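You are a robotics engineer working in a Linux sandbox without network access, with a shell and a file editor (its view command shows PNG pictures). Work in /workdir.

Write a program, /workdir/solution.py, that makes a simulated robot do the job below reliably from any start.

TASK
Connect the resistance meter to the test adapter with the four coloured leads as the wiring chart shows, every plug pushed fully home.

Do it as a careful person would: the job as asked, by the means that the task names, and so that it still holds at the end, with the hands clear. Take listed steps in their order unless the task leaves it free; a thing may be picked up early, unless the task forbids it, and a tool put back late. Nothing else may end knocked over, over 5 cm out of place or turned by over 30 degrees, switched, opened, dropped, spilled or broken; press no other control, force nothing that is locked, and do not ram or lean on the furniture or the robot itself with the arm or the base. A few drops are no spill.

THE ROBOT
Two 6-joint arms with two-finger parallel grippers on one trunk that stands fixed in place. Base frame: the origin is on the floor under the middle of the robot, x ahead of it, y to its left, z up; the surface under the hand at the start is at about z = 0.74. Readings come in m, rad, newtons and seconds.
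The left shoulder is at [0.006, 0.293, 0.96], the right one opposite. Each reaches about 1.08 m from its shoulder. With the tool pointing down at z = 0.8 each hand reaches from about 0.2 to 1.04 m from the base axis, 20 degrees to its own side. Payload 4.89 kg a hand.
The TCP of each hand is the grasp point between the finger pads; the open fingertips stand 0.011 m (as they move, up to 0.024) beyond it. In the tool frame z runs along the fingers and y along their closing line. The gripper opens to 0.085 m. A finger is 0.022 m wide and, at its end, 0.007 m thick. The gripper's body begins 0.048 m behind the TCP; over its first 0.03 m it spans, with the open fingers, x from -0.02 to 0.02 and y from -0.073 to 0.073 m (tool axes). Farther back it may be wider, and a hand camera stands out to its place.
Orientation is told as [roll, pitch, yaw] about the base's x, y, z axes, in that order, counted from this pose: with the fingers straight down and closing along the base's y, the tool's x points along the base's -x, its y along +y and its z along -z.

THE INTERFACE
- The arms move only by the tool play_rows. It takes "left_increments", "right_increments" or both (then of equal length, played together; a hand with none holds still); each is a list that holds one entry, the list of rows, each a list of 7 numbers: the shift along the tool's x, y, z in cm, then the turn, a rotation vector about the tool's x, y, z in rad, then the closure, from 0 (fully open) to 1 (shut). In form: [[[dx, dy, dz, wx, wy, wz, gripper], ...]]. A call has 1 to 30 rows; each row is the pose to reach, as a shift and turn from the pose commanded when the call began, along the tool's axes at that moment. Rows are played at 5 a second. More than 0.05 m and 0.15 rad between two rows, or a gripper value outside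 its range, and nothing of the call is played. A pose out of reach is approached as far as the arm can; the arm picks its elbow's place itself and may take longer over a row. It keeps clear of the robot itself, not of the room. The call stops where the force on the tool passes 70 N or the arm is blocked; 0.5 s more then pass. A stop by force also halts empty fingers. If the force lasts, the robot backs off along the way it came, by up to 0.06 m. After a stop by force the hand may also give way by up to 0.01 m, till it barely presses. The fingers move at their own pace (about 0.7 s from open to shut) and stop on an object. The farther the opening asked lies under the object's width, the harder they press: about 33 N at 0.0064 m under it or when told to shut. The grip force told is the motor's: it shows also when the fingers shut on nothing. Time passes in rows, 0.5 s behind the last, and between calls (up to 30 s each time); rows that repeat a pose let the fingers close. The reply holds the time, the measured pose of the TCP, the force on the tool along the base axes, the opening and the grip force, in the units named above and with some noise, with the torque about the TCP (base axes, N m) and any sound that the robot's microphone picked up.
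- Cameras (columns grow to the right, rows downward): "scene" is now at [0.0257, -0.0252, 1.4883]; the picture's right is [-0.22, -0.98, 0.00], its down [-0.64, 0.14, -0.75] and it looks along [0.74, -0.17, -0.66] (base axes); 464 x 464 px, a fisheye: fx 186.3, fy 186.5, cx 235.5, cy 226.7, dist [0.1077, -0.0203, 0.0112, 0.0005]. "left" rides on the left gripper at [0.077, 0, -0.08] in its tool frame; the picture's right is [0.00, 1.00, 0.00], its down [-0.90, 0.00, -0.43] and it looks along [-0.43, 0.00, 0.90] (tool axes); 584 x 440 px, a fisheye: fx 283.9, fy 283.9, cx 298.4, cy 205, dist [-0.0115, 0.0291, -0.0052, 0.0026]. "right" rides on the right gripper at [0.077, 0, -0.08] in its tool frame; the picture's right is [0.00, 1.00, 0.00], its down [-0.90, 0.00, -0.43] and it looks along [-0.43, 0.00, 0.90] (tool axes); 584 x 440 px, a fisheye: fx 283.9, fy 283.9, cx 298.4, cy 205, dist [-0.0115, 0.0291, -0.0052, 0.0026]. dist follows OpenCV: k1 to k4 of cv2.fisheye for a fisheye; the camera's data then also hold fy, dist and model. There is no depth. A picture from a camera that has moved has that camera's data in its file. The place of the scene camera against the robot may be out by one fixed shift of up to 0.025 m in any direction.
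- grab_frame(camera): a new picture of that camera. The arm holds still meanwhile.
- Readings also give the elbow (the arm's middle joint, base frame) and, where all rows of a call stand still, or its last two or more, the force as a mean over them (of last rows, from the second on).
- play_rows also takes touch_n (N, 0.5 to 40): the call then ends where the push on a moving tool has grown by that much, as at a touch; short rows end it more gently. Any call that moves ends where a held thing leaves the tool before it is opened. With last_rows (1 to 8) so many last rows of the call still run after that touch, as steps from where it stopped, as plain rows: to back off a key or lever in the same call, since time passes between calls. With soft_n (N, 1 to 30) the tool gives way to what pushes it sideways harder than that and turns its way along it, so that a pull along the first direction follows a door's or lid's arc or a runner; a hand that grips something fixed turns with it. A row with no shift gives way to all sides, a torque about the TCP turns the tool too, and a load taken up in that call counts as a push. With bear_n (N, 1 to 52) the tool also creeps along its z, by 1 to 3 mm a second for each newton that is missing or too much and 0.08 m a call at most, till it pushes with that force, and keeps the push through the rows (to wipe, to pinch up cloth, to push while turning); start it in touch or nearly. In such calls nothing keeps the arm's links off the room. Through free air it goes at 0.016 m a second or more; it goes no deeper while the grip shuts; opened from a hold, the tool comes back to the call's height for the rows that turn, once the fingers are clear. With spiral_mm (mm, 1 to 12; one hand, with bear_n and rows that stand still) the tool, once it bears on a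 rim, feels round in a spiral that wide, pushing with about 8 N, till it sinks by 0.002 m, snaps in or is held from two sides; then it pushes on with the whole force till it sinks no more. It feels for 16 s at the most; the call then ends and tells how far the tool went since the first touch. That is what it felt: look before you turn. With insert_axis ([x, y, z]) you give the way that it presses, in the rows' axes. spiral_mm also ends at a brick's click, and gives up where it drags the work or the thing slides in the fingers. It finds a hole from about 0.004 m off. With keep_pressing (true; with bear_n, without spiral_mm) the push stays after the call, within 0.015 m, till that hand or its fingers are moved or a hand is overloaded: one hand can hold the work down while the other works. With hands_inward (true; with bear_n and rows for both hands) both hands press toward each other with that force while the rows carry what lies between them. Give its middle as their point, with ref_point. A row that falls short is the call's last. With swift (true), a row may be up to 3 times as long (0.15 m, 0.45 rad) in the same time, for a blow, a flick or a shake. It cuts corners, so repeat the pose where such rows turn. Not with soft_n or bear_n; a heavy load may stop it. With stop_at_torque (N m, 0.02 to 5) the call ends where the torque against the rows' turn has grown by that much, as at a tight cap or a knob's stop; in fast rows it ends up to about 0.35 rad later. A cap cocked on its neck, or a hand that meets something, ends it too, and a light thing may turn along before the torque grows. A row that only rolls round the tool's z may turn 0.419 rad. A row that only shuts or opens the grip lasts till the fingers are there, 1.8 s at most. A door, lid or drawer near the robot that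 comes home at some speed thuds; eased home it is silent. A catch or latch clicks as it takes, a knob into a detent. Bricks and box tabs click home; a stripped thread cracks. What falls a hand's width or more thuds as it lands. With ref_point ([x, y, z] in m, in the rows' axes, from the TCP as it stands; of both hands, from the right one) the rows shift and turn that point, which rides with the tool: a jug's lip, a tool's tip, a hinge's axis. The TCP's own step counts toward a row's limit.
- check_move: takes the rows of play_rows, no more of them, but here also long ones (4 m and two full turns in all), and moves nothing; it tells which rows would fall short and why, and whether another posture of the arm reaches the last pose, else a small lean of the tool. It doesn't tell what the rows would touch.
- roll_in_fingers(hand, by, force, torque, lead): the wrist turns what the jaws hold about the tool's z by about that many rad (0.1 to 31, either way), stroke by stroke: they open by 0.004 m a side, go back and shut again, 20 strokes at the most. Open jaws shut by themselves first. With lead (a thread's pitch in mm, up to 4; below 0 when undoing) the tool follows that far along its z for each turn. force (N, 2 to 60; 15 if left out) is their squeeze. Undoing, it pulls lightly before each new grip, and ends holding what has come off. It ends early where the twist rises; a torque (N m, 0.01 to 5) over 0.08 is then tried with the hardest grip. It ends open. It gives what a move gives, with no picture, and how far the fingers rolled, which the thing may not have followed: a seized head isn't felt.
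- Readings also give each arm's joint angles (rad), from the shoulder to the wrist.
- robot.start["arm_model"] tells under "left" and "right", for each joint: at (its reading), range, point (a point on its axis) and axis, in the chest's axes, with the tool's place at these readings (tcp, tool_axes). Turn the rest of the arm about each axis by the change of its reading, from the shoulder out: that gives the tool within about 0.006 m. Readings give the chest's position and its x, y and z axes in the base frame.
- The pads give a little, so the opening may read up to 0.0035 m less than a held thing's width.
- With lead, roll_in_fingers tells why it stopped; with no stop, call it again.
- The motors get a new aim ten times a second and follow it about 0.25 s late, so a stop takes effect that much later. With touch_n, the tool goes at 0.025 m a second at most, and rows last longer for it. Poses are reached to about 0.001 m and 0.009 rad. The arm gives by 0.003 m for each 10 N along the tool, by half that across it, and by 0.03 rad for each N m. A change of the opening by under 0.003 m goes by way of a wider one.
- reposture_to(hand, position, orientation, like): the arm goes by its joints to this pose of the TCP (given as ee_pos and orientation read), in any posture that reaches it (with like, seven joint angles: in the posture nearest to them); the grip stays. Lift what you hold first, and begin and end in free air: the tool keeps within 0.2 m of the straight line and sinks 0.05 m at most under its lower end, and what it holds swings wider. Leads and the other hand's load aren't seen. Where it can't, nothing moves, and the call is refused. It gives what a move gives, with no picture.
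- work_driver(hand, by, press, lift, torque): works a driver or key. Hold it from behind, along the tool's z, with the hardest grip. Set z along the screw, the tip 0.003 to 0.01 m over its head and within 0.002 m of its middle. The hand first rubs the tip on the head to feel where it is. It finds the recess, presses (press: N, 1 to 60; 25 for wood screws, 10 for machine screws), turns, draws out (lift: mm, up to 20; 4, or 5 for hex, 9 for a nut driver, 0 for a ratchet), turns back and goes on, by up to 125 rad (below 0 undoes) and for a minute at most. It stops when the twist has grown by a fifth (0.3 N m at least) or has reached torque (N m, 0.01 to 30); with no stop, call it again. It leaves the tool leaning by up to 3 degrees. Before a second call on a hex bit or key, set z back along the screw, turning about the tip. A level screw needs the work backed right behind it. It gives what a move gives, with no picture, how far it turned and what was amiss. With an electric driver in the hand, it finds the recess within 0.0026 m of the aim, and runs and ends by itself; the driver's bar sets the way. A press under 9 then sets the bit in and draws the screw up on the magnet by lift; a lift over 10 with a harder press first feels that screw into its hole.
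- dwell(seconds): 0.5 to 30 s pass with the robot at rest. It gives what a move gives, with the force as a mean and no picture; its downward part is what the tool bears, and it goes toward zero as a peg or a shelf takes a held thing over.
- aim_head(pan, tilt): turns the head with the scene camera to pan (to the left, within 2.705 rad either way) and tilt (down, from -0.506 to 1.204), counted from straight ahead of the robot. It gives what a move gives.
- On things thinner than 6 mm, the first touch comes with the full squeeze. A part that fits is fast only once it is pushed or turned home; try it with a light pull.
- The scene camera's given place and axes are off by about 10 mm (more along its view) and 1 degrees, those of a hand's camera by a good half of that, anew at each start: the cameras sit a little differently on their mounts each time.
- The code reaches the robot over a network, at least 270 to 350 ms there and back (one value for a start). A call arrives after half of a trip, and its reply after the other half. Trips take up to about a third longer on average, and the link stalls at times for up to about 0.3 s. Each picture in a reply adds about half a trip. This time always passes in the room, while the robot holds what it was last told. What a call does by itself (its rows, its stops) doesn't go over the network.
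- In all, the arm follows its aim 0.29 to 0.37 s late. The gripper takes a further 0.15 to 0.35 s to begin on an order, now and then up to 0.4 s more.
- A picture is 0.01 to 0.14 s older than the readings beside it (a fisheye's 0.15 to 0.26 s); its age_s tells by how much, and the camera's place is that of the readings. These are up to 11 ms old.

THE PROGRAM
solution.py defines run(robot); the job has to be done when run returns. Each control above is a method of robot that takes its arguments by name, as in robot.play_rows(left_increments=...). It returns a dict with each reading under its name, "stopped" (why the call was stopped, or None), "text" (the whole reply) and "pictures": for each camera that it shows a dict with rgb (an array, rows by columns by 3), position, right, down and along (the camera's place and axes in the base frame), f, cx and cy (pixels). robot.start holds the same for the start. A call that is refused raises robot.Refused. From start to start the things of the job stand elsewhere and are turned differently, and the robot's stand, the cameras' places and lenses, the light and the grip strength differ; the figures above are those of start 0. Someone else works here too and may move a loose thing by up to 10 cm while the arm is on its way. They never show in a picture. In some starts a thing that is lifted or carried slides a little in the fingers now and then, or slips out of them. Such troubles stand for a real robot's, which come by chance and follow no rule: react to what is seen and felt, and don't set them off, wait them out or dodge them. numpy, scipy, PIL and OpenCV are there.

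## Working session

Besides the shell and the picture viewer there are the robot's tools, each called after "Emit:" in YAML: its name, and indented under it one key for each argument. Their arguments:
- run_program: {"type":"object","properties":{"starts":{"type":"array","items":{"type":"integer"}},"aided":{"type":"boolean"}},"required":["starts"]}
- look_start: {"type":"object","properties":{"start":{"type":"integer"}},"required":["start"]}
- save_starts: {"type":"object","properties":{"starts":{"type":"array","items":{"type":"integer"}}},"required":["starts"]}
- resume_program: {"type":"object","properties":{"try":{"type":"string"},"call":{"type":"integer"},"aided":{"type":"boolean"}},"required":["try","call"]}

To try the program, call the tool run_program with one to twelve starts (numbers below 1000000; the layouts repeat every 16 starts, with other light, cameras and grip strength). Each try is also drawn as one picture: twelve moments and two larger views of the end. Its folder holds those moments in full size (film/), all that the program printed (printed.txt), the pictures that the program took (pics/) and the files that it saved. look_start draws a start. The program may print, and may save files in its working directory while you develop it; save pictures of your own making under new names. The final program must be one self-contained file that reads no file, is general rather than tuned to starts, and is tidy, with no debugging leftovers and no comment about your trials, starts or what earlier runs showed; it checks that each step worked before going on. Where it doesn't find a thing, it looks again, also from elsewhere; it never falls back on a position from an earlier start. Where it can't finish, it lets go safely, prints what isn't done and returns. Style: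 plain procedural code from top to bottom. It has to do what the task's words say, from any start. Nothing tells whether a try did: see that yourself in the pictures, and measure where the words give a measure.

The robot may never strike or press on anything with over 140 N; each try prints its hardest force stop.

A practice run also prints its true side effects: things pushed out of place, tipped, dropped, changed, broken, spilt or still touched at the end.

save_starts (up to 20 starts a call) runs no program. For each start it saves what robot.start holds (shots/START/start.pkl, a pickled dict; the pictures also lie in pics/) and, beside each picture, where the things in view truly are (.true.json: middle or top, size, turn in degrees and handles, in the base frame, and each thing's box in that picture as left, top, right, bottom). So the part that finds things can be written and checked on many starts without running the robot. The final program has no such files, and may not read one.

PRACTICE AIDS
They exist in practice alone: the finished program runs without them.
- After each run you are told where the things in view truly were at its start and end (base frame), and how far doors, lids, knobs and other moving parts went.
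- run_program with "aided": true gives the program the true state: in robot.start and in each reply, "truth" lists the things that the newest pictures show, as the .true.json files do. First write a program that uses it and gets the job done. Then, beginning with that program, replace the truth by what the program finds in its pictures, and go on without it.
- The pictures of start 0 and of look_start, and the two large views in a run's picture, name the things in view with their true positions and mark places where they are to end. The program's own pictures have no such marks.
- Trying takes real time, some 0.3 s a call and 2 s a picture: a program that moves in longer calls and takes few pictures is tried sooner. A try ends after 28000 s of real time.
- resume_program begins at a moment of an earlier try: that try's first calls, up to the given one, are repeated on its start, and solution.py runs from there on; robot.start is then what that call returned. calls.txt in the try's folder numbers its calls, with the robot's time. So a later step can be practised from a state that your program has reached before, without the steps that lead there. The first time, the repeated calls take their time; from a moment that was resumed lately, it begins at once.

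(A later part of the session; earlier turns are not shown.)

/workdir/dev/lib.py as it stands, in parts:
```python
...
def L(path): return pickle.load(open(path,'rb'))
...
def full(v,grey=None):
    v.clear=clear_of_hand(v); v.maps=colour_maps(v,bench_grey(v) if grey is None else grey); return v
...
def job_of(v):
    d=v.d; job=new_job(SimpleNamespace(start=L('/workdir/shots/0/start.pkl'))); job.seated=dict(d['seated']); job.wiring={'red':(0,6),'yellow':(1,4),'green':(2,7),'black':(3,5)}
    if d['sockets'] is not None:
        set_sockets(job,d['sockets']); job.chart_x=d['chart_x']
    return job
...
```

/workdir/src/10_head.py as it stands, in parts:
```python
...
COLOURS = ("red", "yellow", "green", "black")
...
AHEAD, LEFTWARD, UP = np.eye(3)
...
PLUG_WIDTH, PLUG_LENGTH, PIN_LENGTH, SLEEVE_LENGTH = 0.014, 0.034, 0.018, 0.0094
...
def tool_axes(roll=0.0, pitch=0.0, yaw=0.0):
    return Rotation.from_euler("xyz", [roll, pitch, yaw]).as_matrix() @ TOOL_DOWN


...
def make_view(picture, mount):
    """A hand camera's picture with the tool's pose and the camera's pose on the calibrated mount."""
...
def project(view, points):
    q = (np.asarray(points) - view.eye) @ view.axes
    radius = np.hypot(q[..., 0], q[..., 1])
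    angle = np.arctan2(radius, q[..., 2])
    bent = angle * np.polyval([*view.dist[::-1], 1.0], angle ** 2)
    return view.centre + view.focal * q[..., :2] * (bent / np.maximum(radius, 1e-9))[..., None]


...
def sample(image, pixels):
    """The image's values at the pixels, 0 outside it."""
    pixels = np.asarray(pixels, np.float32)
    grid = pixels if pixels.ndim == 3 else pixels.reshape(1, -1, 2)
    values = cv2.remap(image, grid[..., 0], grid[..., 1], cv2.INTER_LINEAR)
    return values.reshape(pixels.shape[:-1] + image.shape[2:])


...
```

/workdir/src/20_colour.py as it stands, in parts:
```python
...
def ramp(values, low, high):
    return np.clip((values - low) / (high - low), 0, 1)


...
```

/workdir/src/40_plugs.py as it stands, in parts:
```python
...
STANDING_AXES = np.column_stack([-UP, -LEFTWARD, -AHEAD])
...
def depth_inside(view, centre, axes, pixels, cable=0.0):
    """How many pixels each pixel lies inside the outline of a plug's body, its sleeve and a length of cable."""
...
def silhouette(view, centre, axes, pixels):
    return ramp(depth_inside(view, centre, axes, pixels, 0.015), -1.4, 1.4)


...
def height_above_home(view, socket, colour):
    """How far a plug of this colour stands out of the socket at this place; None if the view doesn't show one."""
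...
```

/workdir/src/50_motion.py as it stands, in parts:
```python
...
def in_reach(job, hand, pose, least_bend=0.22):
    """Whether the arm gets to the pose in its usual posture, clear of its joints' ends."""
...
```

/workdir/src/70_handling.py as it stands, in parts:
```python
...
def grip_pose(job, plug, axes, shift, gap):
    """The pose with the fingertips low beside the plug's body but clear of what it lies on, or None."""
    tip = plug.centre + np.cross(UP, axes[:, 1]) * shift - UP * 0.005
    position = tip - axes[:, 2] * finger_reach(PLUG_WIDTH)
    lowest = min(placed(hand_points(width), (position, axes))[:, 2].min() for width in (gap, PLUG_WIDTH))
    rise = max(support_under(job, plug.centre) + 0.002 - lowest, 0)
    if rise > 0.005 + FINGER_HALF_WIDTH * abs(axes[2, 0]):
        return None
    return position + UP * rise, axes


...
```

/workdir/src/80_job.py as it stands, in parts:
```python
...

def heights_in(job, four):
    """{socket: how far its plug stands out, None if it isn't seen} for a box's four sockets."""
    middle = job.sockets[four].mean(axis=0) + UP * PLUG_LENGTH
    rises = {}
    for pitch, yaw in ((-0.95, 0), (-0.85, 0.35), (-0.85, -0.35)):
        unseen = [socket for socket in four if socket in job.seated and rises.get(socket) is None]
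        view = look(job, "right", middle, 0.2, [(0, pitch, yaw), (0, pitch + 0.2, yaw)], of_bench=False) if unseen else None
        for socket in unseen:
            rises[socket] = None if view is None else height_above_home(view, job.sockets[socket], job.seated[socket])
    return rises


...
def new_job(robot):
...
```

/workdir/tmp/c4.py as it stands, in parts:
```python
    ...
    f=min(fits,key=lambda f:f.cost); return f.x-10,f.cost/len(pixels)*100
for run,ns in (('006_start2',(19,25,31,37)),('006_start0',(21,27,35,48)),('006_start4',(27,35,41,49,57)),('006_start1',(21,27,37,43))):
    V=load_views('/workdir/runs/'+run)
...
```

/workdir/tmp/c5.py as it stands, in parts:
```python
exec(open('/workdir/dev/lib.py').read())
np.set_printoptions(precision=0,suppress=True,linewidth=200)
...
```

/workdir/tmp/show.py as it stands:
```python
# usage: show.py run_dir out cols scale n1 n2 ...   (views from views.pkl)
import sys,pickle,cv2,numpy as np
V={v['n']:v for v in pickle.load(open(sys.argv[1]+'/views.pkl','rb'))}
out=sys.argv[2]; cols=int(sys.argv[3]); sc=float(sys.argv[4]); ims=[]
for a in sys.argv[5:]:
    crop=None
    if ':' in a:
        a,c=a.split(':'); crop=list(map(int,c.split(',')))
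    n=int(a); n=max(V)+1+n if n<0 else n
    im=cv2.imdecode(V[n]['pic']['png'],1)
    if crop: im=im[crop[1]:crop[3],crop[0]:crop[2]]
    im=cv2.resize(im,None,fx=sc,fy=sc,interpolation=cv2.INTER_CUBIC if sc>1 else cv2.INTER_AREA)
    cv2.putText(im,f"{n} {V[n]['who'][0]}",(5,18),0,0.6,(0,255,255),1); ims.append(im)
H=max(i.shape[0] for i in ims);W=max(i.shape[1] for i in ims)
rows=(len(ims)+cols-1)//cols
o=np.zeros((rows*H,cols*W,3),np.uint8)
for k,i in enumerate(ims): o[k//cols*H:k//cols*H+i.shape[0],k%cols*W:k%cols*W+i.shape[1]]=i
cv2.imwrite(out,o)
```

```bash
cd /workdir && python3 tmp/show.py runs/008_start2 tmp/o.png 3 1.0 24:100,0,484,300 48:100,50,484,350 49:100,50,484,350 53:100,50,484,350 55:100,50,484,350 -1:60,0,560,300; python3 - <<'EOF'
import pickle
V={v['n']:v for v in pickle.load(open('/workdir/runs/008_start2/views.pkl','rb'))}
for n in (43,48,49,50,53,54,55,58,59,60):
    print(n,V[n]['who'][0],[(t['centre'],t['tilt']) for t in V[n]['truth'] if t['name']=='yellow plug'])
EOF
grep -A1 -B6 "c184\] pick TROUBLE" runs/008_start2/log.txt | cut -c1-250; grep -B14 "red plug doesn\|recover (0" runs/008_start2/log.txt | head -5 >/dev/null; grep -v "   view" runs/008_start2/log.txt | grep -A42 "advance red 0" | head -42 | cut -c1-280 | sed 's/stopped in row.*measured one/STOP/'
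```

```text
43 seat [([0.805, -0.143, 0.809], 0), ([0.644, 0.055, 0.747], 90)]
48 seat [([0.805, -0.143, 0.809], 0), ([0.805, -0.329, 0.799], 1)]
49 seat [([0.805, -0.143, 0.809], 0), ([0.805, -0.329, 0.799], 0)]
50 seat [([0.805, -0.143, 0.809], 0), ([0.805, -0.329, 0.799], 0)]
53 seat [([0.805, -0.143, 0.809], 0), ([0.805, -0.329, 0.799], 1)]
54 seat [([0.805, -0.143, 0.809], 0), ([0.805, -0.329, 0.799], 1)]
55 seat [([0.805, -0.143, 0.809], 0), ([0.805, -0.329, 0.799], 1)]
58 seat [([0.805, -0.143, 0.809], 0), ([0.805, -0.329, 0.799], 1)]
59 find_plug [([0.805, -0.143, 0.809], 0), ([0.805, -0.329, 0.799], 1)]
60 measure_plug [([0.805, -0.329, 0.799], 1)]
[ 377.6 v43 c180]    play l 9 {} ([730.   76.2 987.6], rpy[-0.   5.7 -0. ]) err [ 1.4  2.  -0.9] [4.3 5.  7. ] F [-0.8, 0.4, 0.9] gap 0.0268  
[ 377.6 v44 c181]    view l find_plug 
[ 382.0 v44 c182]    play l 9 {} ([646.4 -20.3 844.2], rpy[ 28.6   5.7 -40.4]) err [ 0.8  1.  -0.5] [ 7.3 -0.8  7.8] F [0.5, 0.0, -0.7] gap 0.0268  
[ 382.0 v45 c183]    view l measure_plug 
[ 382.0 v45 c183] measure left <yellow [646.4  52.7 746.6] a[-76.  65.   0.] m0.01> -> <yellow [646.2  53.  746.6] a[-76.  66.   0.] m0.01> true-belief [ 1.2 -0.9  0.4] tilt 90 vs 90 yaw -211.0 vs 139
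[ 386.4 v45 c184]    play l 12 {} ([ 560.   462.  1019.6], rpy[0. 0. 0.]) err [ 5.7  3.9 -5.3] [11.  9.  2.] F [0.3, 0.1, -0.2] gap 0.0268  
[ 386.4 v45 c184] pick TROUBLE the left hand stopped on its way: it fell short
[ 386.4 v45 c184] recover (4, .) -> None 
[ 811.0 v67 c350] ===== advance red 0 seated {3: 'black', 1: 'yellow', 4: 'yellow', 7: 'green', 2: 'green', 6: 'red'}
[ 814.9 v67 c351]    play r 11 {} ([ 728.8 -484.1  987.6], rpy[0.  5.7 0. ]) err [2.3 0.6 0.9] [ 0.2  7.  -2. ] F [-0.1, -0.4, 0.5] gap 0.0256  
[ 819.1 v68 c353]    play r 8 {} ([ 668.6 -399.6  844.2], rpy[-28.6   5.7  33.4]) err [1.1 0.7 0.4] [-3.7  9.4 -7.8] F [-0.6, 0.3, 0.2] gap 0.0256  
[ 819.1 v69 c354] measure right <red [ 659.7 -472.   746.6] a[-84. -55.   0.] m0.06> -> <red [ 659.3 -472.2  750.5] a[-84. -54.  -0.] m0.03> true-belief [ 1.5  0.6 -1.4] tilt 88 vs 90 yaw -147.0 vs -147
[ 822.5 v69 c355]    play r 7 {} ([ 669.4 -465.7  818. ], rpy[ 0.  34.9 32.8]) err [0.5 0.7 0.9] [-0.6  9.5 -3.5] F [-0.7, 0.0, 0.0] gap 0.0295  
[ 823.9 v69 c356]    play r 2 {} ([ 669.4 -465.7  786. ], rpy[-0.  34.9 32.8]) err [-0.4  1.1  0.4] [-0.5 11.5 -3.5] F [0.4, 0.3, -0.8] gap 0.0295  
[ 826.0 v69 c357]    play r 5 {'touch_n': 5.0} ([ 669.4 -465.7  768. ], rpy[ 0.  34.9 32.8]) err [ 0.4  0.8 -0.2] [-0.5 11.5 -3.5] F [-1.2, 0.4, 0.2] gap 0.0295  
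[ 827.9 v69 c358]    play r 2 {} ([ 669.4 -465.7  768. ], rpy[ 0.  34.9 32.8]) err [0.5 0.8 0. ] [-6.7 11.4  3.9] F [-0.3, 0.0, 0.3] gap 0.0138  
[ 827.9 v69 c358] pick (right, <red [ 659.3 -472.2  750.5] a[-84. -54.  -0.] m0.03>, ([ 669.4 -465.7  768. ], rpy[ 0.  34.9 32.8]), 0.0300) -> None 
[ 835.1 v69 c359]    play r 30 {} ([737.  -99.6 953.1], rpy[  0.  -54.3  -0. ]) err [ 3.3 -1.2 -1.7] [ 4.6 12.5  1.2] F [0.6, -1.4, -0.9] gap 0.0138  
[ 839.1 v69 c360]    play r 15 {} ([787.  -99.6 851.1], rpy[  0.  -54.3  -0. ]) err [ 1.6  0.5 -1.2] [2.8 5.5 0.6] F [0.9, -0.1, -0.7] gap 0.0138  
[ 839.1 v69 c360] bring_over (right, 0) -> None 
[ 841.6 v69 c361]    play r 11 {'touch_n': 6.0} ([787.  -99.6 832.1], rpy[  0.  -54.3  -0. ]) err [1.8 0.4 9.8] [1.6 7.5 1.2] F [-1.0, 0.2, 1.4] gap 0.0138 stopped in row 8 (right hand): the force on the tool changed by as much as was asked; the commanded pose now lies on the row
[ 857.9 v69 c362]    play r 3 spiral ([788.8 -99.2 841.9], rpy[  0.  -53.9  -0.1]) err [-6.2  1.2 -8.3] [25.5  0.   4.7] F [1.5, 1.1, -3.6] gap 0.0138 STOP ['t
[ 860.9 v69 c363]    play r 19 {'touch_n': 20.0} ([782.6 -98.  797.6], rpy[ -1.1 -53.9  -0.6]) err [-0.3  0.  33.9] [ 2.3 -9.9  5.4] F [1.1, -0.3, 2.7] gap 0.0138 stopped in row 10 (right hand): the force on the tool changed by as much as was asked; the commanded pose now lies on
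[ 860.9 v69 c363] push_home (right, 0) -> False 
[ 862.1 v69 c364]    play r 1 {} ([787.  -99.6 855.1], rpy[  0.  -54.3  -0. ]) err [-0.3  0.5 -1.6] [-2.1  2.5 -2.9] F [0.0, 0.2, -0.2] gap 0.0138  
[ 863.4 v69 c365]    play r 1 {} ([765.  -94.6 855.1], rpy[  0.  -54.3  -0. ]) err [-0.4  0.9 -0.7] [-2.1  2.5 -2.9] F [0.0, 0.0, -1.2] gap 0.0138  
[ 866.1 v69 c366]    play r 12 {'touch_n': 2.5} ([765.  -94.6 835.1], rpy[  0.  -54.3  -0. ]) err [-0.4 -0.3  6.6] [-2.1  0.5 -2.9] F [0.2, 0.5, 0.3] gap 0.0138 stopped in row 10 (right hand): the force on the tool changed by as much as was asked; the commanded pose now lies on t
[ 870.6 v69 c367]    play r 17 {'touch_n': 8.0} ([787.  -99.6 842.5], rpy[  0.  -54.3  -0. ]) err [-0.2  0.8  0.2] [-2.1  2.5 -2.9] F [-0.2, 0.0, 0.7] gap 0.0138  
[ 871.8 v69 c368]    play r 1 {} ([787.  -99.6 844.5], rpy[  0.  -54.3  -0. ]) err [-0.4  0.3  0.1] [-2.1  2.5 -2.9] F [-0.5, 0.2, -0.8] gap 0.0138  
[ 871.8 v69 c368] sweep (right, 0, 1) -> None 
[ 873.8 v69 c369]    play r 8 {'touch_n': 6.0} ([787.  -99.6 832.1], rpy[  0.  -54.3  -0. ]) err [0.  0.  9.5] [-2.1  0.5 -2.9] F [0.0, 0.7, 2.4] gap 0.0138 stopped in row 6 (right hand): the force on the tool changed by as much as was asked; the commanded pose now lies on the ro
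[ 884.2 v69 c370]    play r 3 spiral ([787.  -99.6 841.6], rpy[ -0.1 -54.3   0.3]) err [-4.   1.8 -9.9] [41.1  3.1 27.5] F [1.0, -0.2, 2.1] gap 0.0138 STOP ['t
[ 886.7 v69 c371]    play r 19 {'touch_n': 20.0} ([783.  -97.8 795.7], rpy[ -0.3 -54.1  -2.4]) err [-0.2 -0.1 35.5] [-1.7 -5.   5.3] F [-0.4, 0.2, 2.2] gap 0.0138 stopped in row 8 (right hand): the force on the tool changed by as much as was asked; the commanded pose now lies on 
[ 886.7 v69 c371] push_home (right, 0) -> False 
[ 888.0 v69 c372]    play r 1 {} ([787.  -99.6 855.1], rpy[  0.  -54.3  -0. ]) err [ 0.7 -0.4 -0.6] [ 4.7  5.5 -5.3] F [0.5, -0.3, 0.1] gap 0.0138  
[ 889.2 v69 c373]    play r 1 {} ([809.  -94.6 855.1], rpy[  0.  -54.3  -0. ]) err [ 1.7 -0.3 -0.7] [ 3.1  7.5 -6.5] F [-0.2, -0.6, -0.4] gap 0.0138  
[ 892.1 v69 c374]    play r 12 {'touch_n': 2.5} ([809.  -94.6 835.1], rpy[  0.  -54.3  -0. ]) err [ 0.8 -0.1  6.9] [ 3.1  5.5 -6.5] F [0.6, -0.4, 0.3] gap 0.0138 stopped in row 10 (right hand): the force on the tool changed by as much as was asked; the commanded pose now lies on 
[ 896.5 v69 c375]    play r 17 {'touch_n': 8.0} ([787.  -99.6 842.7], rpy[  0.  -54.3  -0. ]) err [ 0.6 -0.2 -0. ] [-0.4  2.5  1.2] F [1.3, -0.7, 0.3] gap 0.0138  
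[ 897.8 v69 c376]    play r 1 {} ([787.  -99.6 844.7], rpy[  0.  -54.3  -0. ]) err [ 0.7 -0.6  0.1] [-0.4  2.5  1.2] F [0.4, -0.7, 0.5] gap 0.0138  
[ 897.8 v69 c376] sweep (right, 0, -1) -> None 
[ 899.8 v69 c377]    play r 8 {'touch_n': 6.0} ([787.  -99.6 832.1], rpy[  0.  -54.3  -0. ]) err [ 0.6 -0.3  9.7] [-0.4 -4.5  1.2] F [0.8, -1.3, 1.1] gap 0.0138 stopped in row 6 (right hand): the force on the tool changed by as much as was asked; the commanded pose now lies on th
[ 912.7 v69 c378]    play r 3 spiral ([787.6 -99.9 841.8], rpy[  0.1 -54.6  -0.1]) err [ -4.9   2.2 -10.5] [ 30.4 -11.    5.3] F [0.3, -0.4, 1.2] gap 0.0138 stopped in row 3 (right hand): it sank and bears again, or is held from two sides; the commanded pose is now the measured o
[ 915.2 v69 c379]    play r 19 {'touch_n': 20.0} ([782.7 -97.7 795.3], rpy[ -1.2 -55.2  -0.6]) err [-0.4  0.2 35.7] [ 4.9 -7.9  3.6] F [-1.2, -1.7, 4.3] gap 0.0138 stopped in row 8 (right hand): the force on the tool changed by as much as was asked; the commanded pose now lies on
[ 915.2 v69 c379] push_home (right, 0) -> False 
[ 916.4 v69 c380]    play r 1 {} ([787.  -99.6 855.1], rpy[  0.  -54.3  -0. ]) err [-0.5 -0.4 -2.1] [-8.6  6.5 -1.1] F [-0.3, 0.3, -0.7] gap 0.0138  
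[ 918.1 v69 c381]    play r 3 {} ([787.  -99.6 905.1], rpy[  0.  -54.3  -0. ]) err [ 0.7 -0.9 -0.6] [-8.6  6.5 -1.1] F [0.3, -0.5, -0.6] gap 0.0138  
[ 918.1 v69 c381] free_spot  -> ([ 665.9 -446.7  764.1], rpy[ 0.  35.7 25. ]) 
[ 923.6 v69 c382]    play r 16 {} ([ 665.9 -446.7  778.1], rpy[ 0.  35.7 25. ]) err [ 1.9  0.1 -0.7] [  3.1   5.7 -11.3] F [0.2, 0.3, 0.6] gap 0.0138  
[ 925.4 v69 c383]    play r 4 {'touch_n': 2.5} ([ 665.9 -446.7  763.1], rpy[ 0.  35.7 25. ]) err [ 2.8 -0.3  4.2] [ 2.   3.7 -9.7] F [-1.1, 0.9, 1.0] gap 0.0138 stopped in row 4 (right hand): the force on the tool changed by as much as was asked; the commanded pose now lies on th
[ 927.5 v69 c384]    play r 2 {} ([ 668.7 -447.   767.3], rpy[ 0.3 35.9 25.7]) err [-0.1 -0.1  0. ] [ 2.  0. -0.] F [-0.3, 0.2, -0.9] gap 0.0296  
```

View /workdir/tmp/o.png

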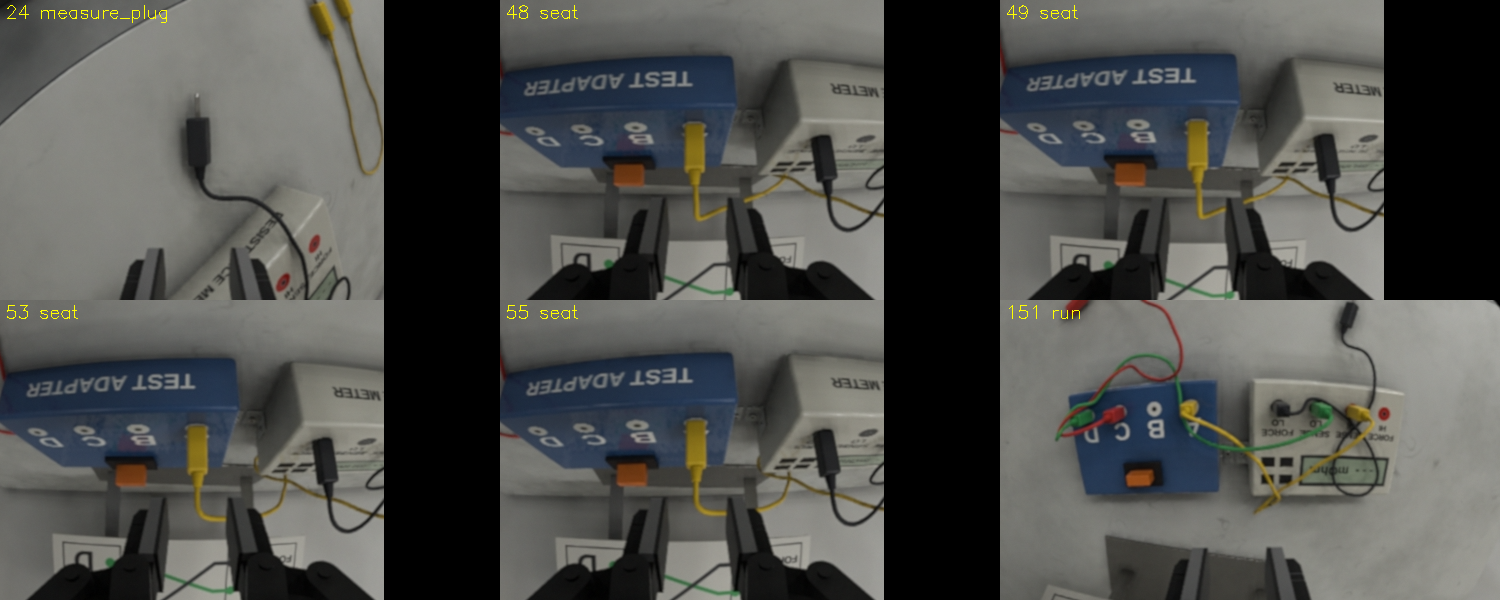

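```bash
cd /workdir && cat > tmp/c6.py <<'EOF'
exec(open('/workdir/dev/lib.py').read())
np.set_printoptions(precision=2,suppress=True,linewidth=200)
ims=[]
for run in ('008_start2','008_start1','008_start9','008_start0'):
    D=L('/workdir/runs/'+run+'/views.pkl')
    for d in D:
        if d['who'][0] not in('seat','heights_in'): continue
        pic=dict(d['pic']); pic['rgb']=cv2.imdecode(pic['png'],1)[:,:,::-1].copy(); v=full(make_view(pic,d['mount']),d['grey'])
        ss=[min(d['seated'],key=lambda s:abs(d['sockets'][s][1]-v.tcp[1]))] if d['who'][0]=='seat' else [s for s in d['seated'] if abs(d['sockets'][s][1]-v.tcp[1])<0.09]
        for s in ss:
            colour=d['seated'][s]; socket=d['sockets'][s]
            t=min([t for t in d['truth'] if t['name']==colour+' plug'],key=lambda t:np.linalg.norm(t['centre']-socket))
            r=height_above_home(v,socket,colour)
            print(run[4:],d['n'],d['who'][0][:4],s,colour,None if r is None else round(r*1000,1),round((t['centre'][2]-(0.809 if s<4 else 0.799))*1000),t['yaw'],end=' | ')
            y, z = np.meshgrid(np.arange(-0.012, 0.0121, 0.0005), np.arange(0.015, 0.05, 0.0005))
            pixels = project(v, socket + np.outer(y, LEFTWARD) + np.outer(z, UP))
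            seen = sample(v.maps[colour], pixels).reshape(y.shape)
            sil=silhouette(v, socket + UP * (PLUG_LENGTH / 2), STANDING_AXES, pixels).reshape(y.shape)
            rgb=sample(v.rgb,pixels).reshape(y.shape+(3,))[...,::-1]
            im=cv2.resize(np.hstack([rgb,np.dstack([sil*255,seen*255,0*seen])])[::-1].astype(np.uint8),None,fx=2,fy=2,interpolation=cv2.INTER_NEAREST)
            cv2.putText(im,f"{d['n']} {'' if r is None else round(r*1000,1)}",(2,135),0,0.5,(0,0,255),1); ims.append(im)
        print()
ims=ims[:56]; ims+=[ims[0]*0]*(-len(ims)%7)
cv2.imwrite('/workdir/tmp/o.png',np.vstack([np.hstack(ims[k:k+7]) for k in range(0,len(ims),7)]))
job=new_job(SimpleNamespace(start=L('/workdir/shots/0/start.pkl')))
for p,r in (([801.2,214.2,767.1],[0,45,-105.1]),([783.8,223.1,901.7],[0.5,23.8,-79.8]),([782.4,221.7,875.7],[0.5,23.8,-79.8])):
    pose=(np.array(p)/1000,tool_axes(*np.radians(r))); print([b for b in np.arange(0,1.2,0.05).round(2) if in_reach(job,'right',pose,b)][-1:])
EOF
python3 tmp/c6.py
```

```text
start2 20 seat 3 black 0.2 0 -90.0 | 
start2 43 seat 1 yellow 0.0 0 -90.0 | 
start2 48 seat 4 yellow 1.7 0 0.0 | 
start2 49 seat 4 yellow 1.8 0 0.0 | 
start2 50 seat 4 yellow 2.0 0 0.0 | 
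start2 53 seat 4 yellow 1.4 0 89.0 | 
start2 54 seat 4 yellow 1.7 0 91.0 | 
start2 55 seat 4 yellow 1.5 0 89.0 | 
start2 58 seat 4 yellow 0.2 0 90.0 | 
start2 61 seat 7 green 0.8 0 -90.0 | 
start2 64 seat 2 green -0.0 0 179.0 | 
start2 67 seat 6 red 0.7 0 -90.0 | 
start2 90 heig 3 black None 0 -90.0 | start2 90 heig 1 yellow 0.1 0 -90.0 | start2 90 heig 2 green 1.1 0 179.0 | 
start2 91 heig 3 black None 0 -90.0 | start2 91 heig 1 yellow 0.2 0 -90.0 | start2 91 heig 2 green 1.2 0 179.0 | 
start2 92 heig 3 black -0.3 0 -90.0 | start2 92 heig 1 yellow 1.1 0 -90.0 | start2 92 heig 2 green 0.8 0 179.0 | 
start2 93 heig 4 yellow 0.6 0 90.0 | start2 93 heig 7 green None 0 -90.0 | start2 93 heig 6 red 2.6 0 -90.0 | 
start2 94 heig 4 yellow 0.6 0 90.0 | start2 94 heig 7 green None 0 -90.0 | start2 94 heig 6 red 4.8 0 -90.0 | 
start2 95 heig 4 yellow 1.0 0 90.0 | start2 95 heig 7 green None 0 -90.0 | start2 95 heig 6 red 0.5 0 -90.0 | 
start2 96 seat 6 red 0.9 0 -90.0 | 
start2 97 seat 7 green None 0 -90.0 | 
start2 146 heig 3 black None 0 -90.0 | start2 146 heig 1 yellow 0.1 0 -90.0 | start2 146 heig 2 green 1.2 0 179.0 | 
start2 147 heig 3 black None 0 -90.0 | start2 147 heig 1 yellow 0.3 0 -90.0 | start2 147 heig 2 green 1.4 0 179.0 | 
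start2 148 heig 3 black -0.7 0 -90.0 | start2 148 heig 1 yellow 0.6 0 -90.0 | start2 148 heig 2 green 0.1 0 179.0 | 
start2 149 heig 4 yellow 0.3 0 90.0 | start2 149 heig 6 red 2.2 0 -90.0 | start2 149 heig 7 green 1.0 0 -90.0 | 
start2 150 seat 6 red 1.2 0 -90.0 | 
start1 18 seat 7 green 0.7 0 -91.0 | 
start1 21 seat 2 green 0.8 0 180.0 | 
start1 24 seat 6 red 0.5 0 -88.0 | 
start1 27 seat 0 red 1.5 1 179.0 | 
start1 28 seat 0 red 0.3 0 179.0 | 
start1 33 seat 3 black -0.1 0 -90.0 | 
start1 38 seat 5 black 0.4 0 0.0 | 
start1 41 seat 1 yellow 1.3 0 -90.0 | 
start1 46 seat 4 yellow 2.4 0 0.0 | 
start1 47 seat 4 yellow 4.5 3 0.0 | 
start1 66 heig 2 green 0.6 0 179.0 | start1 66 heig 0 red 0.0 0 177.0 | start1 66 heig 3 black 0.1 0 -91.0 | start1 66 heig 1 yellow 0.8 0 -90.0 | 
start1 67 heig 7 green 0.8 0 -92.0 | start1 67 heig 6 red 1.8 0 -88.0 | start1 67 heig 5 black 1.3 0 0.0 | 
start1 68 seat 5 black -0.9 0 1.0 | 
start1 69 seat 6 red 0.5 0 -91.0 | 
start1 94 heig 2 green 0.5 0 178.0 | start1 94 heig 0 red 0.0 0 176.0 | start1 94 heig 3 black 0.0 0 -91.0 | start1 94 heig 1 yellow 0.8 0 -90.0 | 
start1 95 heig 7 green 0.5 0 -92.0 | start1 95 heig 5 black None 0 1.0 | start1 95 heig 6 red 2.2 0 -91.0 | 
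start1 96 heig 7 green 0.6 0 -92.0 | start1 96 heig 5 black -0.1 0 1.0 | start1 96 heig 6 red 1.4 0 -91.0 | 
start1 97 seat 6 red 0.8 0 -91.0 | 
start9 20 seat 3 black -0.3 0 -90.0 | 
start9 25 seat 5 black 5.3 3 -91.0 | 
start9 26 seat 5 black None 2 -90.0 | 
start9 31 seat 1 yellow 0.4 0 -91.0 | 
start0 20 seat 1 yellow 0.4 0 -90.0 | 
[np.float64(0.8)]
[]
[]
```

View /workdir/tmp/o.png

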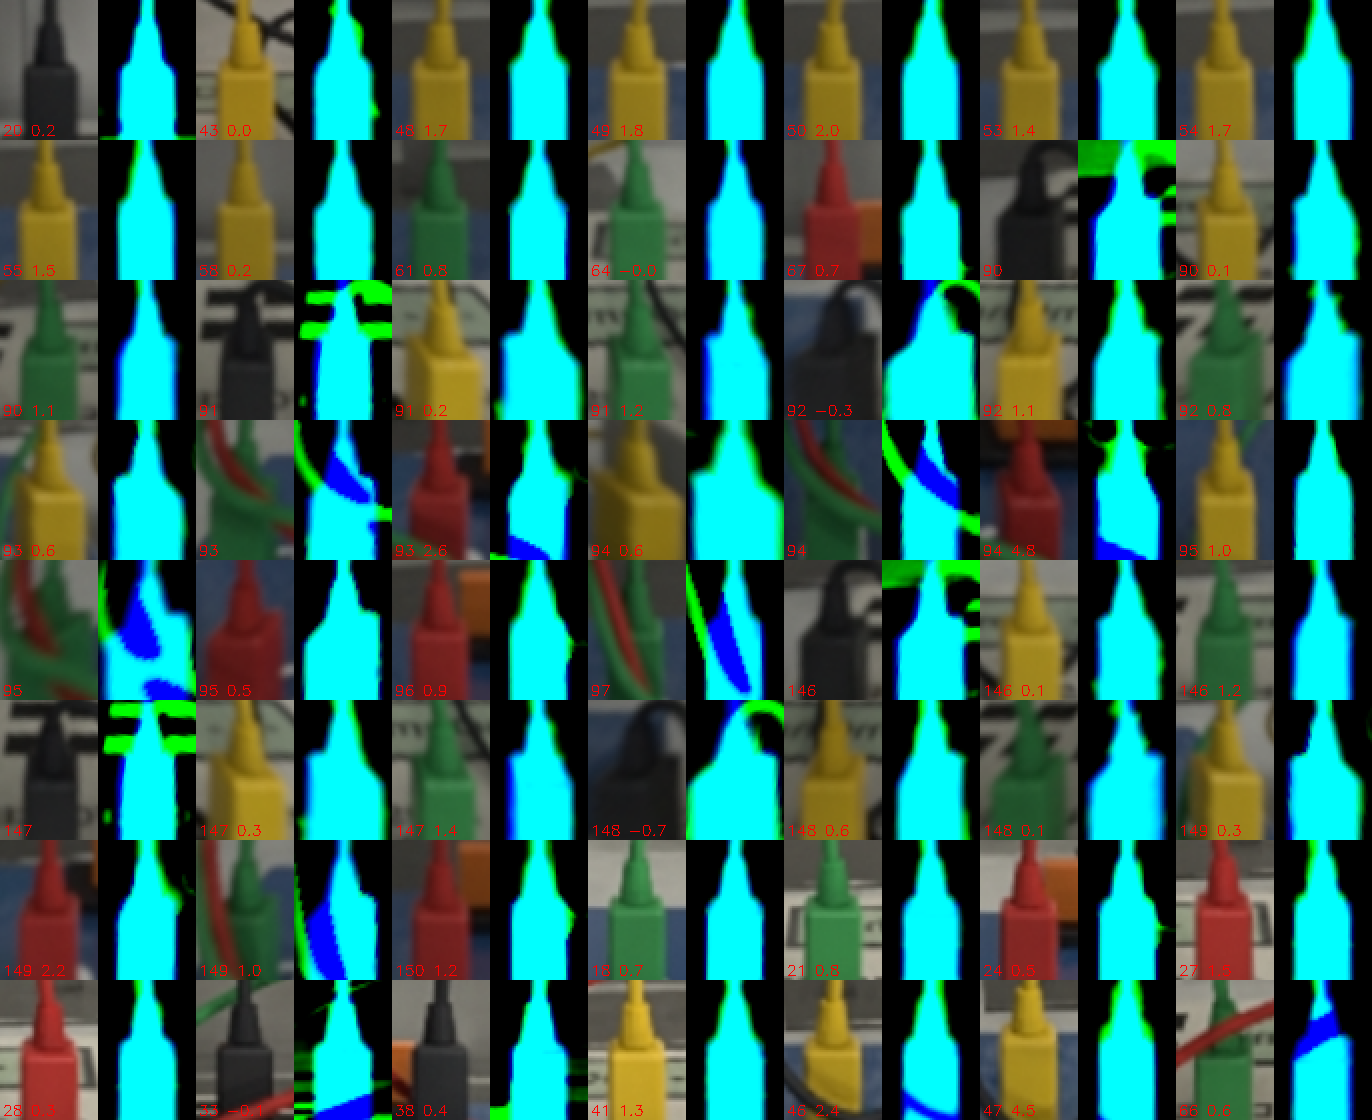

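```bash
cd /workdir && cat > tmp/c7.py <<'EOF'
exec(open('/workdir/dev/lib.py').read())
ims=[]
def crop(d,s,colour):
    pic=dict(d['pic']); pic['rgb']=cv2.imdecode(pic['png'],1)[:,:,::-1].copy(); v=make_view(pic,d['mount']); socket=d['sockets'][s]
    t=min([t for t in d['truth'] if t['name']==colour+' plug'],key=lambda t:np.linalg.norm(t['centre']-socket))
    r=round((t['centre'][2]-(0.809 if s<4 else 0.799))*1000)
    if r>8: return
    y, z = np.meshgrid(np.arange(-0.016, 0.016, 0.0002), np.arange(-0.008, 0.018, 0.0002))
    pixels = project(v, socket + np.outer(y, LEFTWARD) + np.outer(z, UP)-0.007*AHEAD)
    im=np.ascontiguousarray(sample(v.rgb,pixels.reshape(y.shape+(2,)))[::-1,:,::-1]*1.3).clip(0,255).astype(np.uint8)
    im[89,:25]=255; im[89,-25:]=255
    cv2.putText(im,f"{d['n']} s{s} +{r}",(2,12),0,0.45,(0,255,255),1); ims.append(im)
for run in ('006_start2','006_start0','006_start4','006_start1'):
    for d in L('/workdir/runs/'+run+'/views.pkl'):
        if d['held'] and d['sockets'] is not None:
            pic=d['pic']; s=np.argmin(np.abs(d['sockets'][:,1]-pic['position'][1]))
            if abs(d['sockets'][s,1]-pic['position'][1])<0.02: crop(d,s,d['held']['colour'])
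ims+=[ims[0]*0]*(-len(ims)%9)
for run,ns in (('008_start2',(20,43,48,61,64,67,96,97)),('008_start1',(18,21,24,27,28,33,38,41,46,47,68,69)),('008_start9',(20,25,26,31))):
    for d in L('/workdir/runs/'+run+'/views.pkl'):
        if d['n'] in ns:
            s=np.argmin(np.abs(d['sockets'][:,1]-d['pic']['position'][1])); crop(d,s,d['seated'][s])
ims+=[ims[0]*0]*(-len(ims)%9)
cv2.imwrite('/workdir/tmp/o.png',np.vstack([np.hstack(ims[k:k+9]) for k in range(0,len(ims),9)]))
EOF
python3 tmp/c7.py
```

```text
(no output)
```

View /workdir/tmp/o.png

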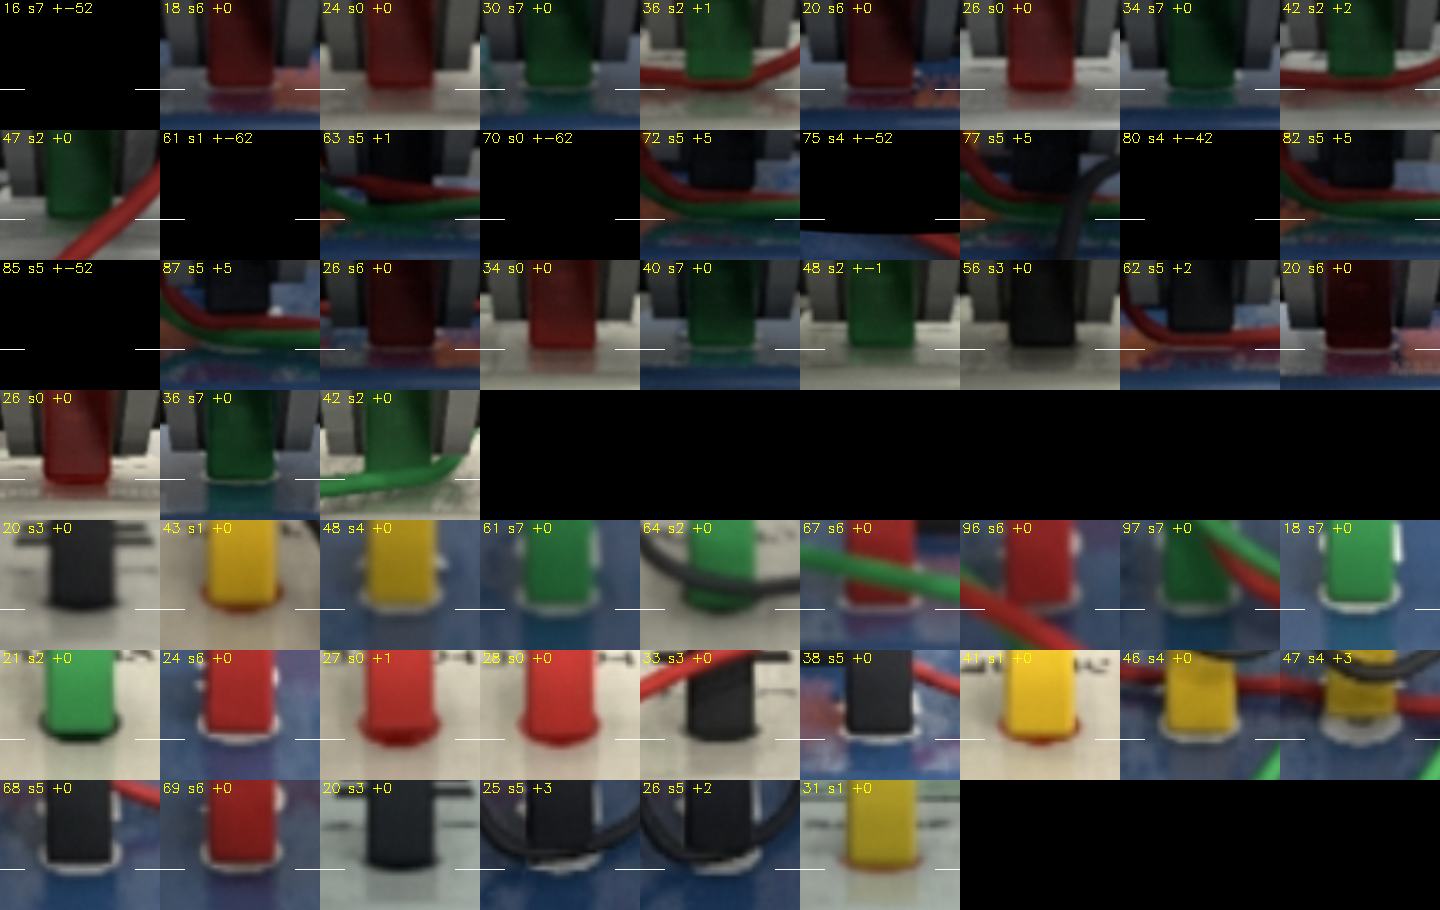

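```bash
cd /workdir && cat > tmp/mkhome.py <<'EOF'
exec(open('/workdir/dev/lib.py').read())
out=[]
for run in sys.argv[1:]:
    prev={}
    for d in L(run+'/views.pkl'):
        if d['held'] is not None or not d['seated']: continue
        y=d['pic']['position'][1]
        if d['who'][0]=='seat' or (d['who'][0]=='plug_in' and d['seated']!=prev): ss=[min(d['seated'],key=lambda s:abs(d['sockets'][s][1]-y))]
        elif d['who'][0]=='heights_in':
            a=np.array(d['pic']['along']); p=np.array(d['pic']['position']); yy=p[1]+a[1]*(0.805-p[0])/a[0]
            ss=[s for s in d['seated'] if abs(d['sockets'][s][1]-yy)<0.1]
        else: ss=[]
        prev=dict(d['seated'])
        for s in ss:
            T=[t for t in d['truth'] if t['name']==d['seated'][s]+' plug']
            if not T: continue
            t=min(T,key=lambda t:np.linalg.norm(t['centre']-d['sockets'][s]))
            out.append((run[-10:],d,s,round((t['centre'][2]-(0.809 if s<4 else 0.799))*1000)))
pickle.dump(out,open('/workdir/tmp/home.pkl','wb')); print(len(out))
EOF
python3 tmp/mkhome.py runs/006_start{0,1,2,4} runs/008_start{0,1,2,9}
cat > tmp/c8.py <<'EOF'
exec(open('/workdir/dev/lib.py').read())
def coverage(rgb, seen):
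    mask=(seen>0.5).astype(np.uint8); k=cv2.getStructuringElement(cv2.MORPH_ELLIPSE,(E,E))
    def local(m):
        m=m.astype(np.float32)
        return cv2.GaussianBlur(rgb*m[...,None],(0,0),SG)/(cv2.GaussianBlur(m,(0,0),SG)[...,None]+1e-6)
    F=local(cv2.erode(mask,k)); B=local(cv2.erode(1-mask,k))
    band=(cv2.dilate(mask,k)>cv2.erode(mask,k))
    a=((rgb-B)*(F-B)).sum(-1)/(((F-B)**2).sum(-1)+1)
    return np.where(band,np.clip(a,0,1),mask)
def hh(view, socket, colour):
    y, z = np.meshgrid(np.arange(-0.012, 0.0121, 0.0005), np.arange(0.024, 0.052, 0.0005))
    grid = project(view, socket + y[...,None]*LEFTWARD + z[...,None]*UP); pixels=grid.reshape(-1,2)
    seen = coverage(sample(view.rgb,grid),sample(view.maps[colour], grid)).ravel()
    weight = 1 - np.max([cv2.dilate(sample(view.maps[other], grid),np.ones((5,5))) for other in COLOURS[:3] if other != colour], axis=0).ravel()
    def misfit(x):
        rise, aside, bloom = x - 10
        centre = socket + [0, aside * 0.001, PLUG_LENGTH / 2 + rise * 0.001]
        return weight * (ramp(depth_inside(view, centre, STANDING_AXES, pixels, 0.004) + bloom, -1.4, 1.4) - seen)
    fit = min((least_squares(misfit, [10 + rise, 10, 10], diff_step=0.005, bounds=([6, 7, 10-BL], [24, 13, 10+BL]),
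                             loss="soft_l1", f_scale=0.2) for rise in (0, 4)), key=lambda fit: fit.cost)
    return fit.x[0]-10,fit.x[2]-10,fit.cost/len(pixels)*100,weight.mean()
H=[]
for run,d,s,r in L('/workdir/tmp/home.pkl'):
    pic=dict(d['pic']); pic['rgb']=cv2.imdecode(pic['png'],1)[:,:,::-1].copy(); v=full(make_view(pic,d['mount']),d['grey']); H.append((run,d,s,r,v))
for E,SG,BL in ((7,2.5,0.01),(7,2.5,1.0),(5,2,0.01)):
    print(E,SG,BL)
    for who in (('seat','plug_in'),('heights_in',)):
      for colour in COLOURS:
        R=[(hh(v,d['sockets'][s],colour),r) for run,d,s,r,v in H if d['seated'][s]==colour and d['who'][0] in who]
        print('  ',who[0],colour,' '.join(f"{x[0]:.1f}"+(f"[{r}]" if r else '')+('?' if x[2]>1.2 or x[3]<0.7 else '') for x,r in R),'bloom %.2f'%np.median([x[1] for x,r in R]))
EOF
python3 tmp/c8.py
```

```text
97
7 2.5 0.01
   seat red 0.1 0.0 0.4 0.9 0.2 -0.1 0.0 0.3 0.9 1.4[1] 0.0 0.6 0.9 0.3 0.5 0.6 bloom -0.01
   seat yellow 0.6 0.4 0.6 3.5[3] 0.8 0.8 0.5 0.8 0.7 0.8 0.4 0.4 0.3 bloom -0.01
   seat green 0.5 -0.0 0.4 1.9 0.5 2.5[2] 0.3 0.2 0.9 0.7 0.3 -0.3 2.0? bloom -0.01
   seat black 0.3 0.0 0.1 -0.1 -0.1 -0.1 3.8[3]? 3.0[2]? bloom 0.01
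   heights_in red 0.3 1.3 0.3 1.3 1.2 1.1 1.4 0.7 1.3 bloom -0.01
   heights_in yellow 0.5 0.5 0.2 0.2 0.9 0.1 1.4 1.2 0.3 0.4 0.2 0.8 bloom -0.01
   heights_in green 0.4 0.8 0.4 0.7 0.7 -0.1 1.5 0.8 -0.1? 2.0? 0.2? 0.2 0.2 -0.0 0.2 bloom -0.01
   heights_in black -0.1 1.4? -0.1 1.8? 0.3 2.0? 3.2? 0.6 0.4? 4.9? 0.1? bloom -0.01
7 2.5 1.0
   seat red 0.2 0.4 0.9 0.7 0.3 0.5 0.1 0.7 0.9 1.8[1] -0.0 0.7 1.3 0.9 0.5 0.7 bloom -0.11
   seat yellow 0.9 0.8 1.3 4.0[3] 1.4 1.2 0.9 1.3 1.0 1.1 0.6 1.0 0.8 bloom -0.28
   seat green 0.6 0.1 0.4 1.9 0.5 2.7[2] 1.0 0.4 1.0 1.2 0.6 0.3 1.4? bloom -0.11
   seat black 0.4 0.0 0.2 -0.3 0.5 -0.2 3.3[3]? 2.8[2]? bloom 0.05
   heights_in red 0.1 1.4 0.1 1.6 1.4 1.3 2.3 0.7 1.4 bloom -0.07
   heights_in yellow 1.4 1.3 0.9 0.1 1.8 0.9 0.7 1.3 0.9 0.5 0.8 0.7 bloom -0.34
   heights_in green 1.3 1.1 1.6 0.8 0.9 1.3 2.2 1.1 0.4? 3.1? 0.1? 1.1 0.7 0.2 0.5 bloom -0.25
   heights_in black 0.0 2.0? 0.1 4.7? -0.3 2.0? 3.6? -0.8 0.2? 5.0? -0.3? bloom -0.10
5 2 0.01
   seat red 0.2 -0.1 0.9 0.9 0.4 -0.3 0.2 0.2 0.9 1.6[1] 0.2 0.6 0.9 0.4 1.0 0.9 bloom -0.01
   seat yellow 0.7 0.7 0.9 3.7[3] 0.9 1.0 0.8 1.0 0.9 1.1 0.7 0.4 0.4 bloom -0.01
   seat green 0.3 -0.1 0.3 1.8 0.3 2.3[2] 0.3 -0.1 0.9 0.7 0.3 -0.6 1.9 bloom -0.01
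   seat black 0.4 0.0 0.1 -0.1 -0.2 -0.0 3.5[3]? 3.2[2]? bloom 0.00
   heights_in red 0.2 1.4 0.2 1.3 1.3 1.3 1.8 0.6 1.6 bloom -0.01
   heights_in yellow 0.5 0.6 0.3 0.3 1.3 0.2 1.7 1.1 0.3 0.5 0.5 0.6 bloom -0.01
   heights_in green 0.8 0.7 1.0 0.6 0.6 -0.2 0.5 0.5 0.2? 1.9? 0.1? -0.1 0.0 -0.2 0.1 bloom -0.01
   heights_in black -0.1 0.9? -0.1 1.4? 0.3 1.2? 2.7? 0.2 0.1? 4.6? 0.0? bloom -0.01
```

```bash
cd /workdir && grep -v "   play\|   view\|free_spot\|cables_on" runs/008_start9/log.txt | cut -c1-170 | sed -n '6,22p'; python3 tmp/show.py runs/008_start9 tmp/a.png 4 0.65 21 23 25 -1;  python3 tmp/show.py runs/008_start1 tmp/b.png 4 0.65 22 25 28 29 34 38 42 46; python3 - <<'EOF'
import cv2,numpy as np
cv2.imwrite('/workdir/tmp/o.png',np.vstack([cv2.imread('/workdir/tmp/a.png'),cv2.imread('/workdir/tmp/b.png')]))
EOF
```

```text
[  71.8 v15 c34] survey  -> {('red', 'red'): 3, ('red', 'green'): 3, ('green', 'black'): 1, ('black', 'green'): 1} cpu 4.5
[  71.8 v15 c34] lead_order ({('red', 'red'): 3, ('red', 'green'): 3, ('green', 'black'): 1, ('black', 'green'): 1}) -> (black, yellow, red, green) 
[  71.8 v15 c34] ===== advance black 3 seated {}
[  79.9 v17 c38] measure left <black [822.6  73.  746.5] a[-94. -33.   0.] m0.03> -> <black [822.2  72.9 746.5] a[-94. -34.   0.] m0.03> true-belief [0.1 1.6 0.5] tilt 90
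[  91.2 v17 c42] pick (left, <black [822.2  72.9 746.5] a[-94. -34.   0.] m0.03>, ([822.2  72.9 766. ], rpy[ 0.   0.  19.7]), 0.0300) -> None 
[  99.0 v17 c46] lay_down (left, ([715.   72.9 766. ], rpy[ 0.   0.  11.5])) -> None 
[  99.0 v17 c46] fetch (<black [822.2  72.9 746.5] a[-94. -34.   0.] m0.03>, 3, .) -> True 
[  99.0 v17 c46] ===== advance black 3 seated {}
[ 105.4 v19 c50] measure left <black [715.5  71.6 746.5] a[-98. -20.   0.] m0.03> -> <black [715.3  71.4 746.5] a[-98. -21.   0.] m0.03> true-belief [0.1 1.5 0.5] tilt 90
[ 114.3 v19 c54] pick (left, <black [715.3  71.4 746.5] a[-98. -21.   0.] m0.03>, ([727.1  73.9 767.9], rpy[ 0.  35.  11.9]), 0.0300) -> None 
[ 121.4 v19 c55] bring_over (left, 3) -> None 
[ 128.0 v19 c57] push_home (left, 3) -> True 
[ 132.0 v20 c60] height_above_home ([ 804.8 -231.4  795.2], black) -> -0.0003 
[ 132.0 v20 c60] ===== advance black 5 seated {3: 'black'}
[ 141.8 v20 c62] recover (5, .) -> None 
[ 141.8 v20 c62] ===== advance black 5 seated {3: 'black'}
[ 146.9 v22 c66] measure right <black [896.4 -15.4 746.5] a[92. 39.  0.] m0.04> -> <black [896.5 -15.4 746.5] a[92. 39.  0.] m0.04> true-belief [-1.6  0.7  0.5] tilt 90 v
```

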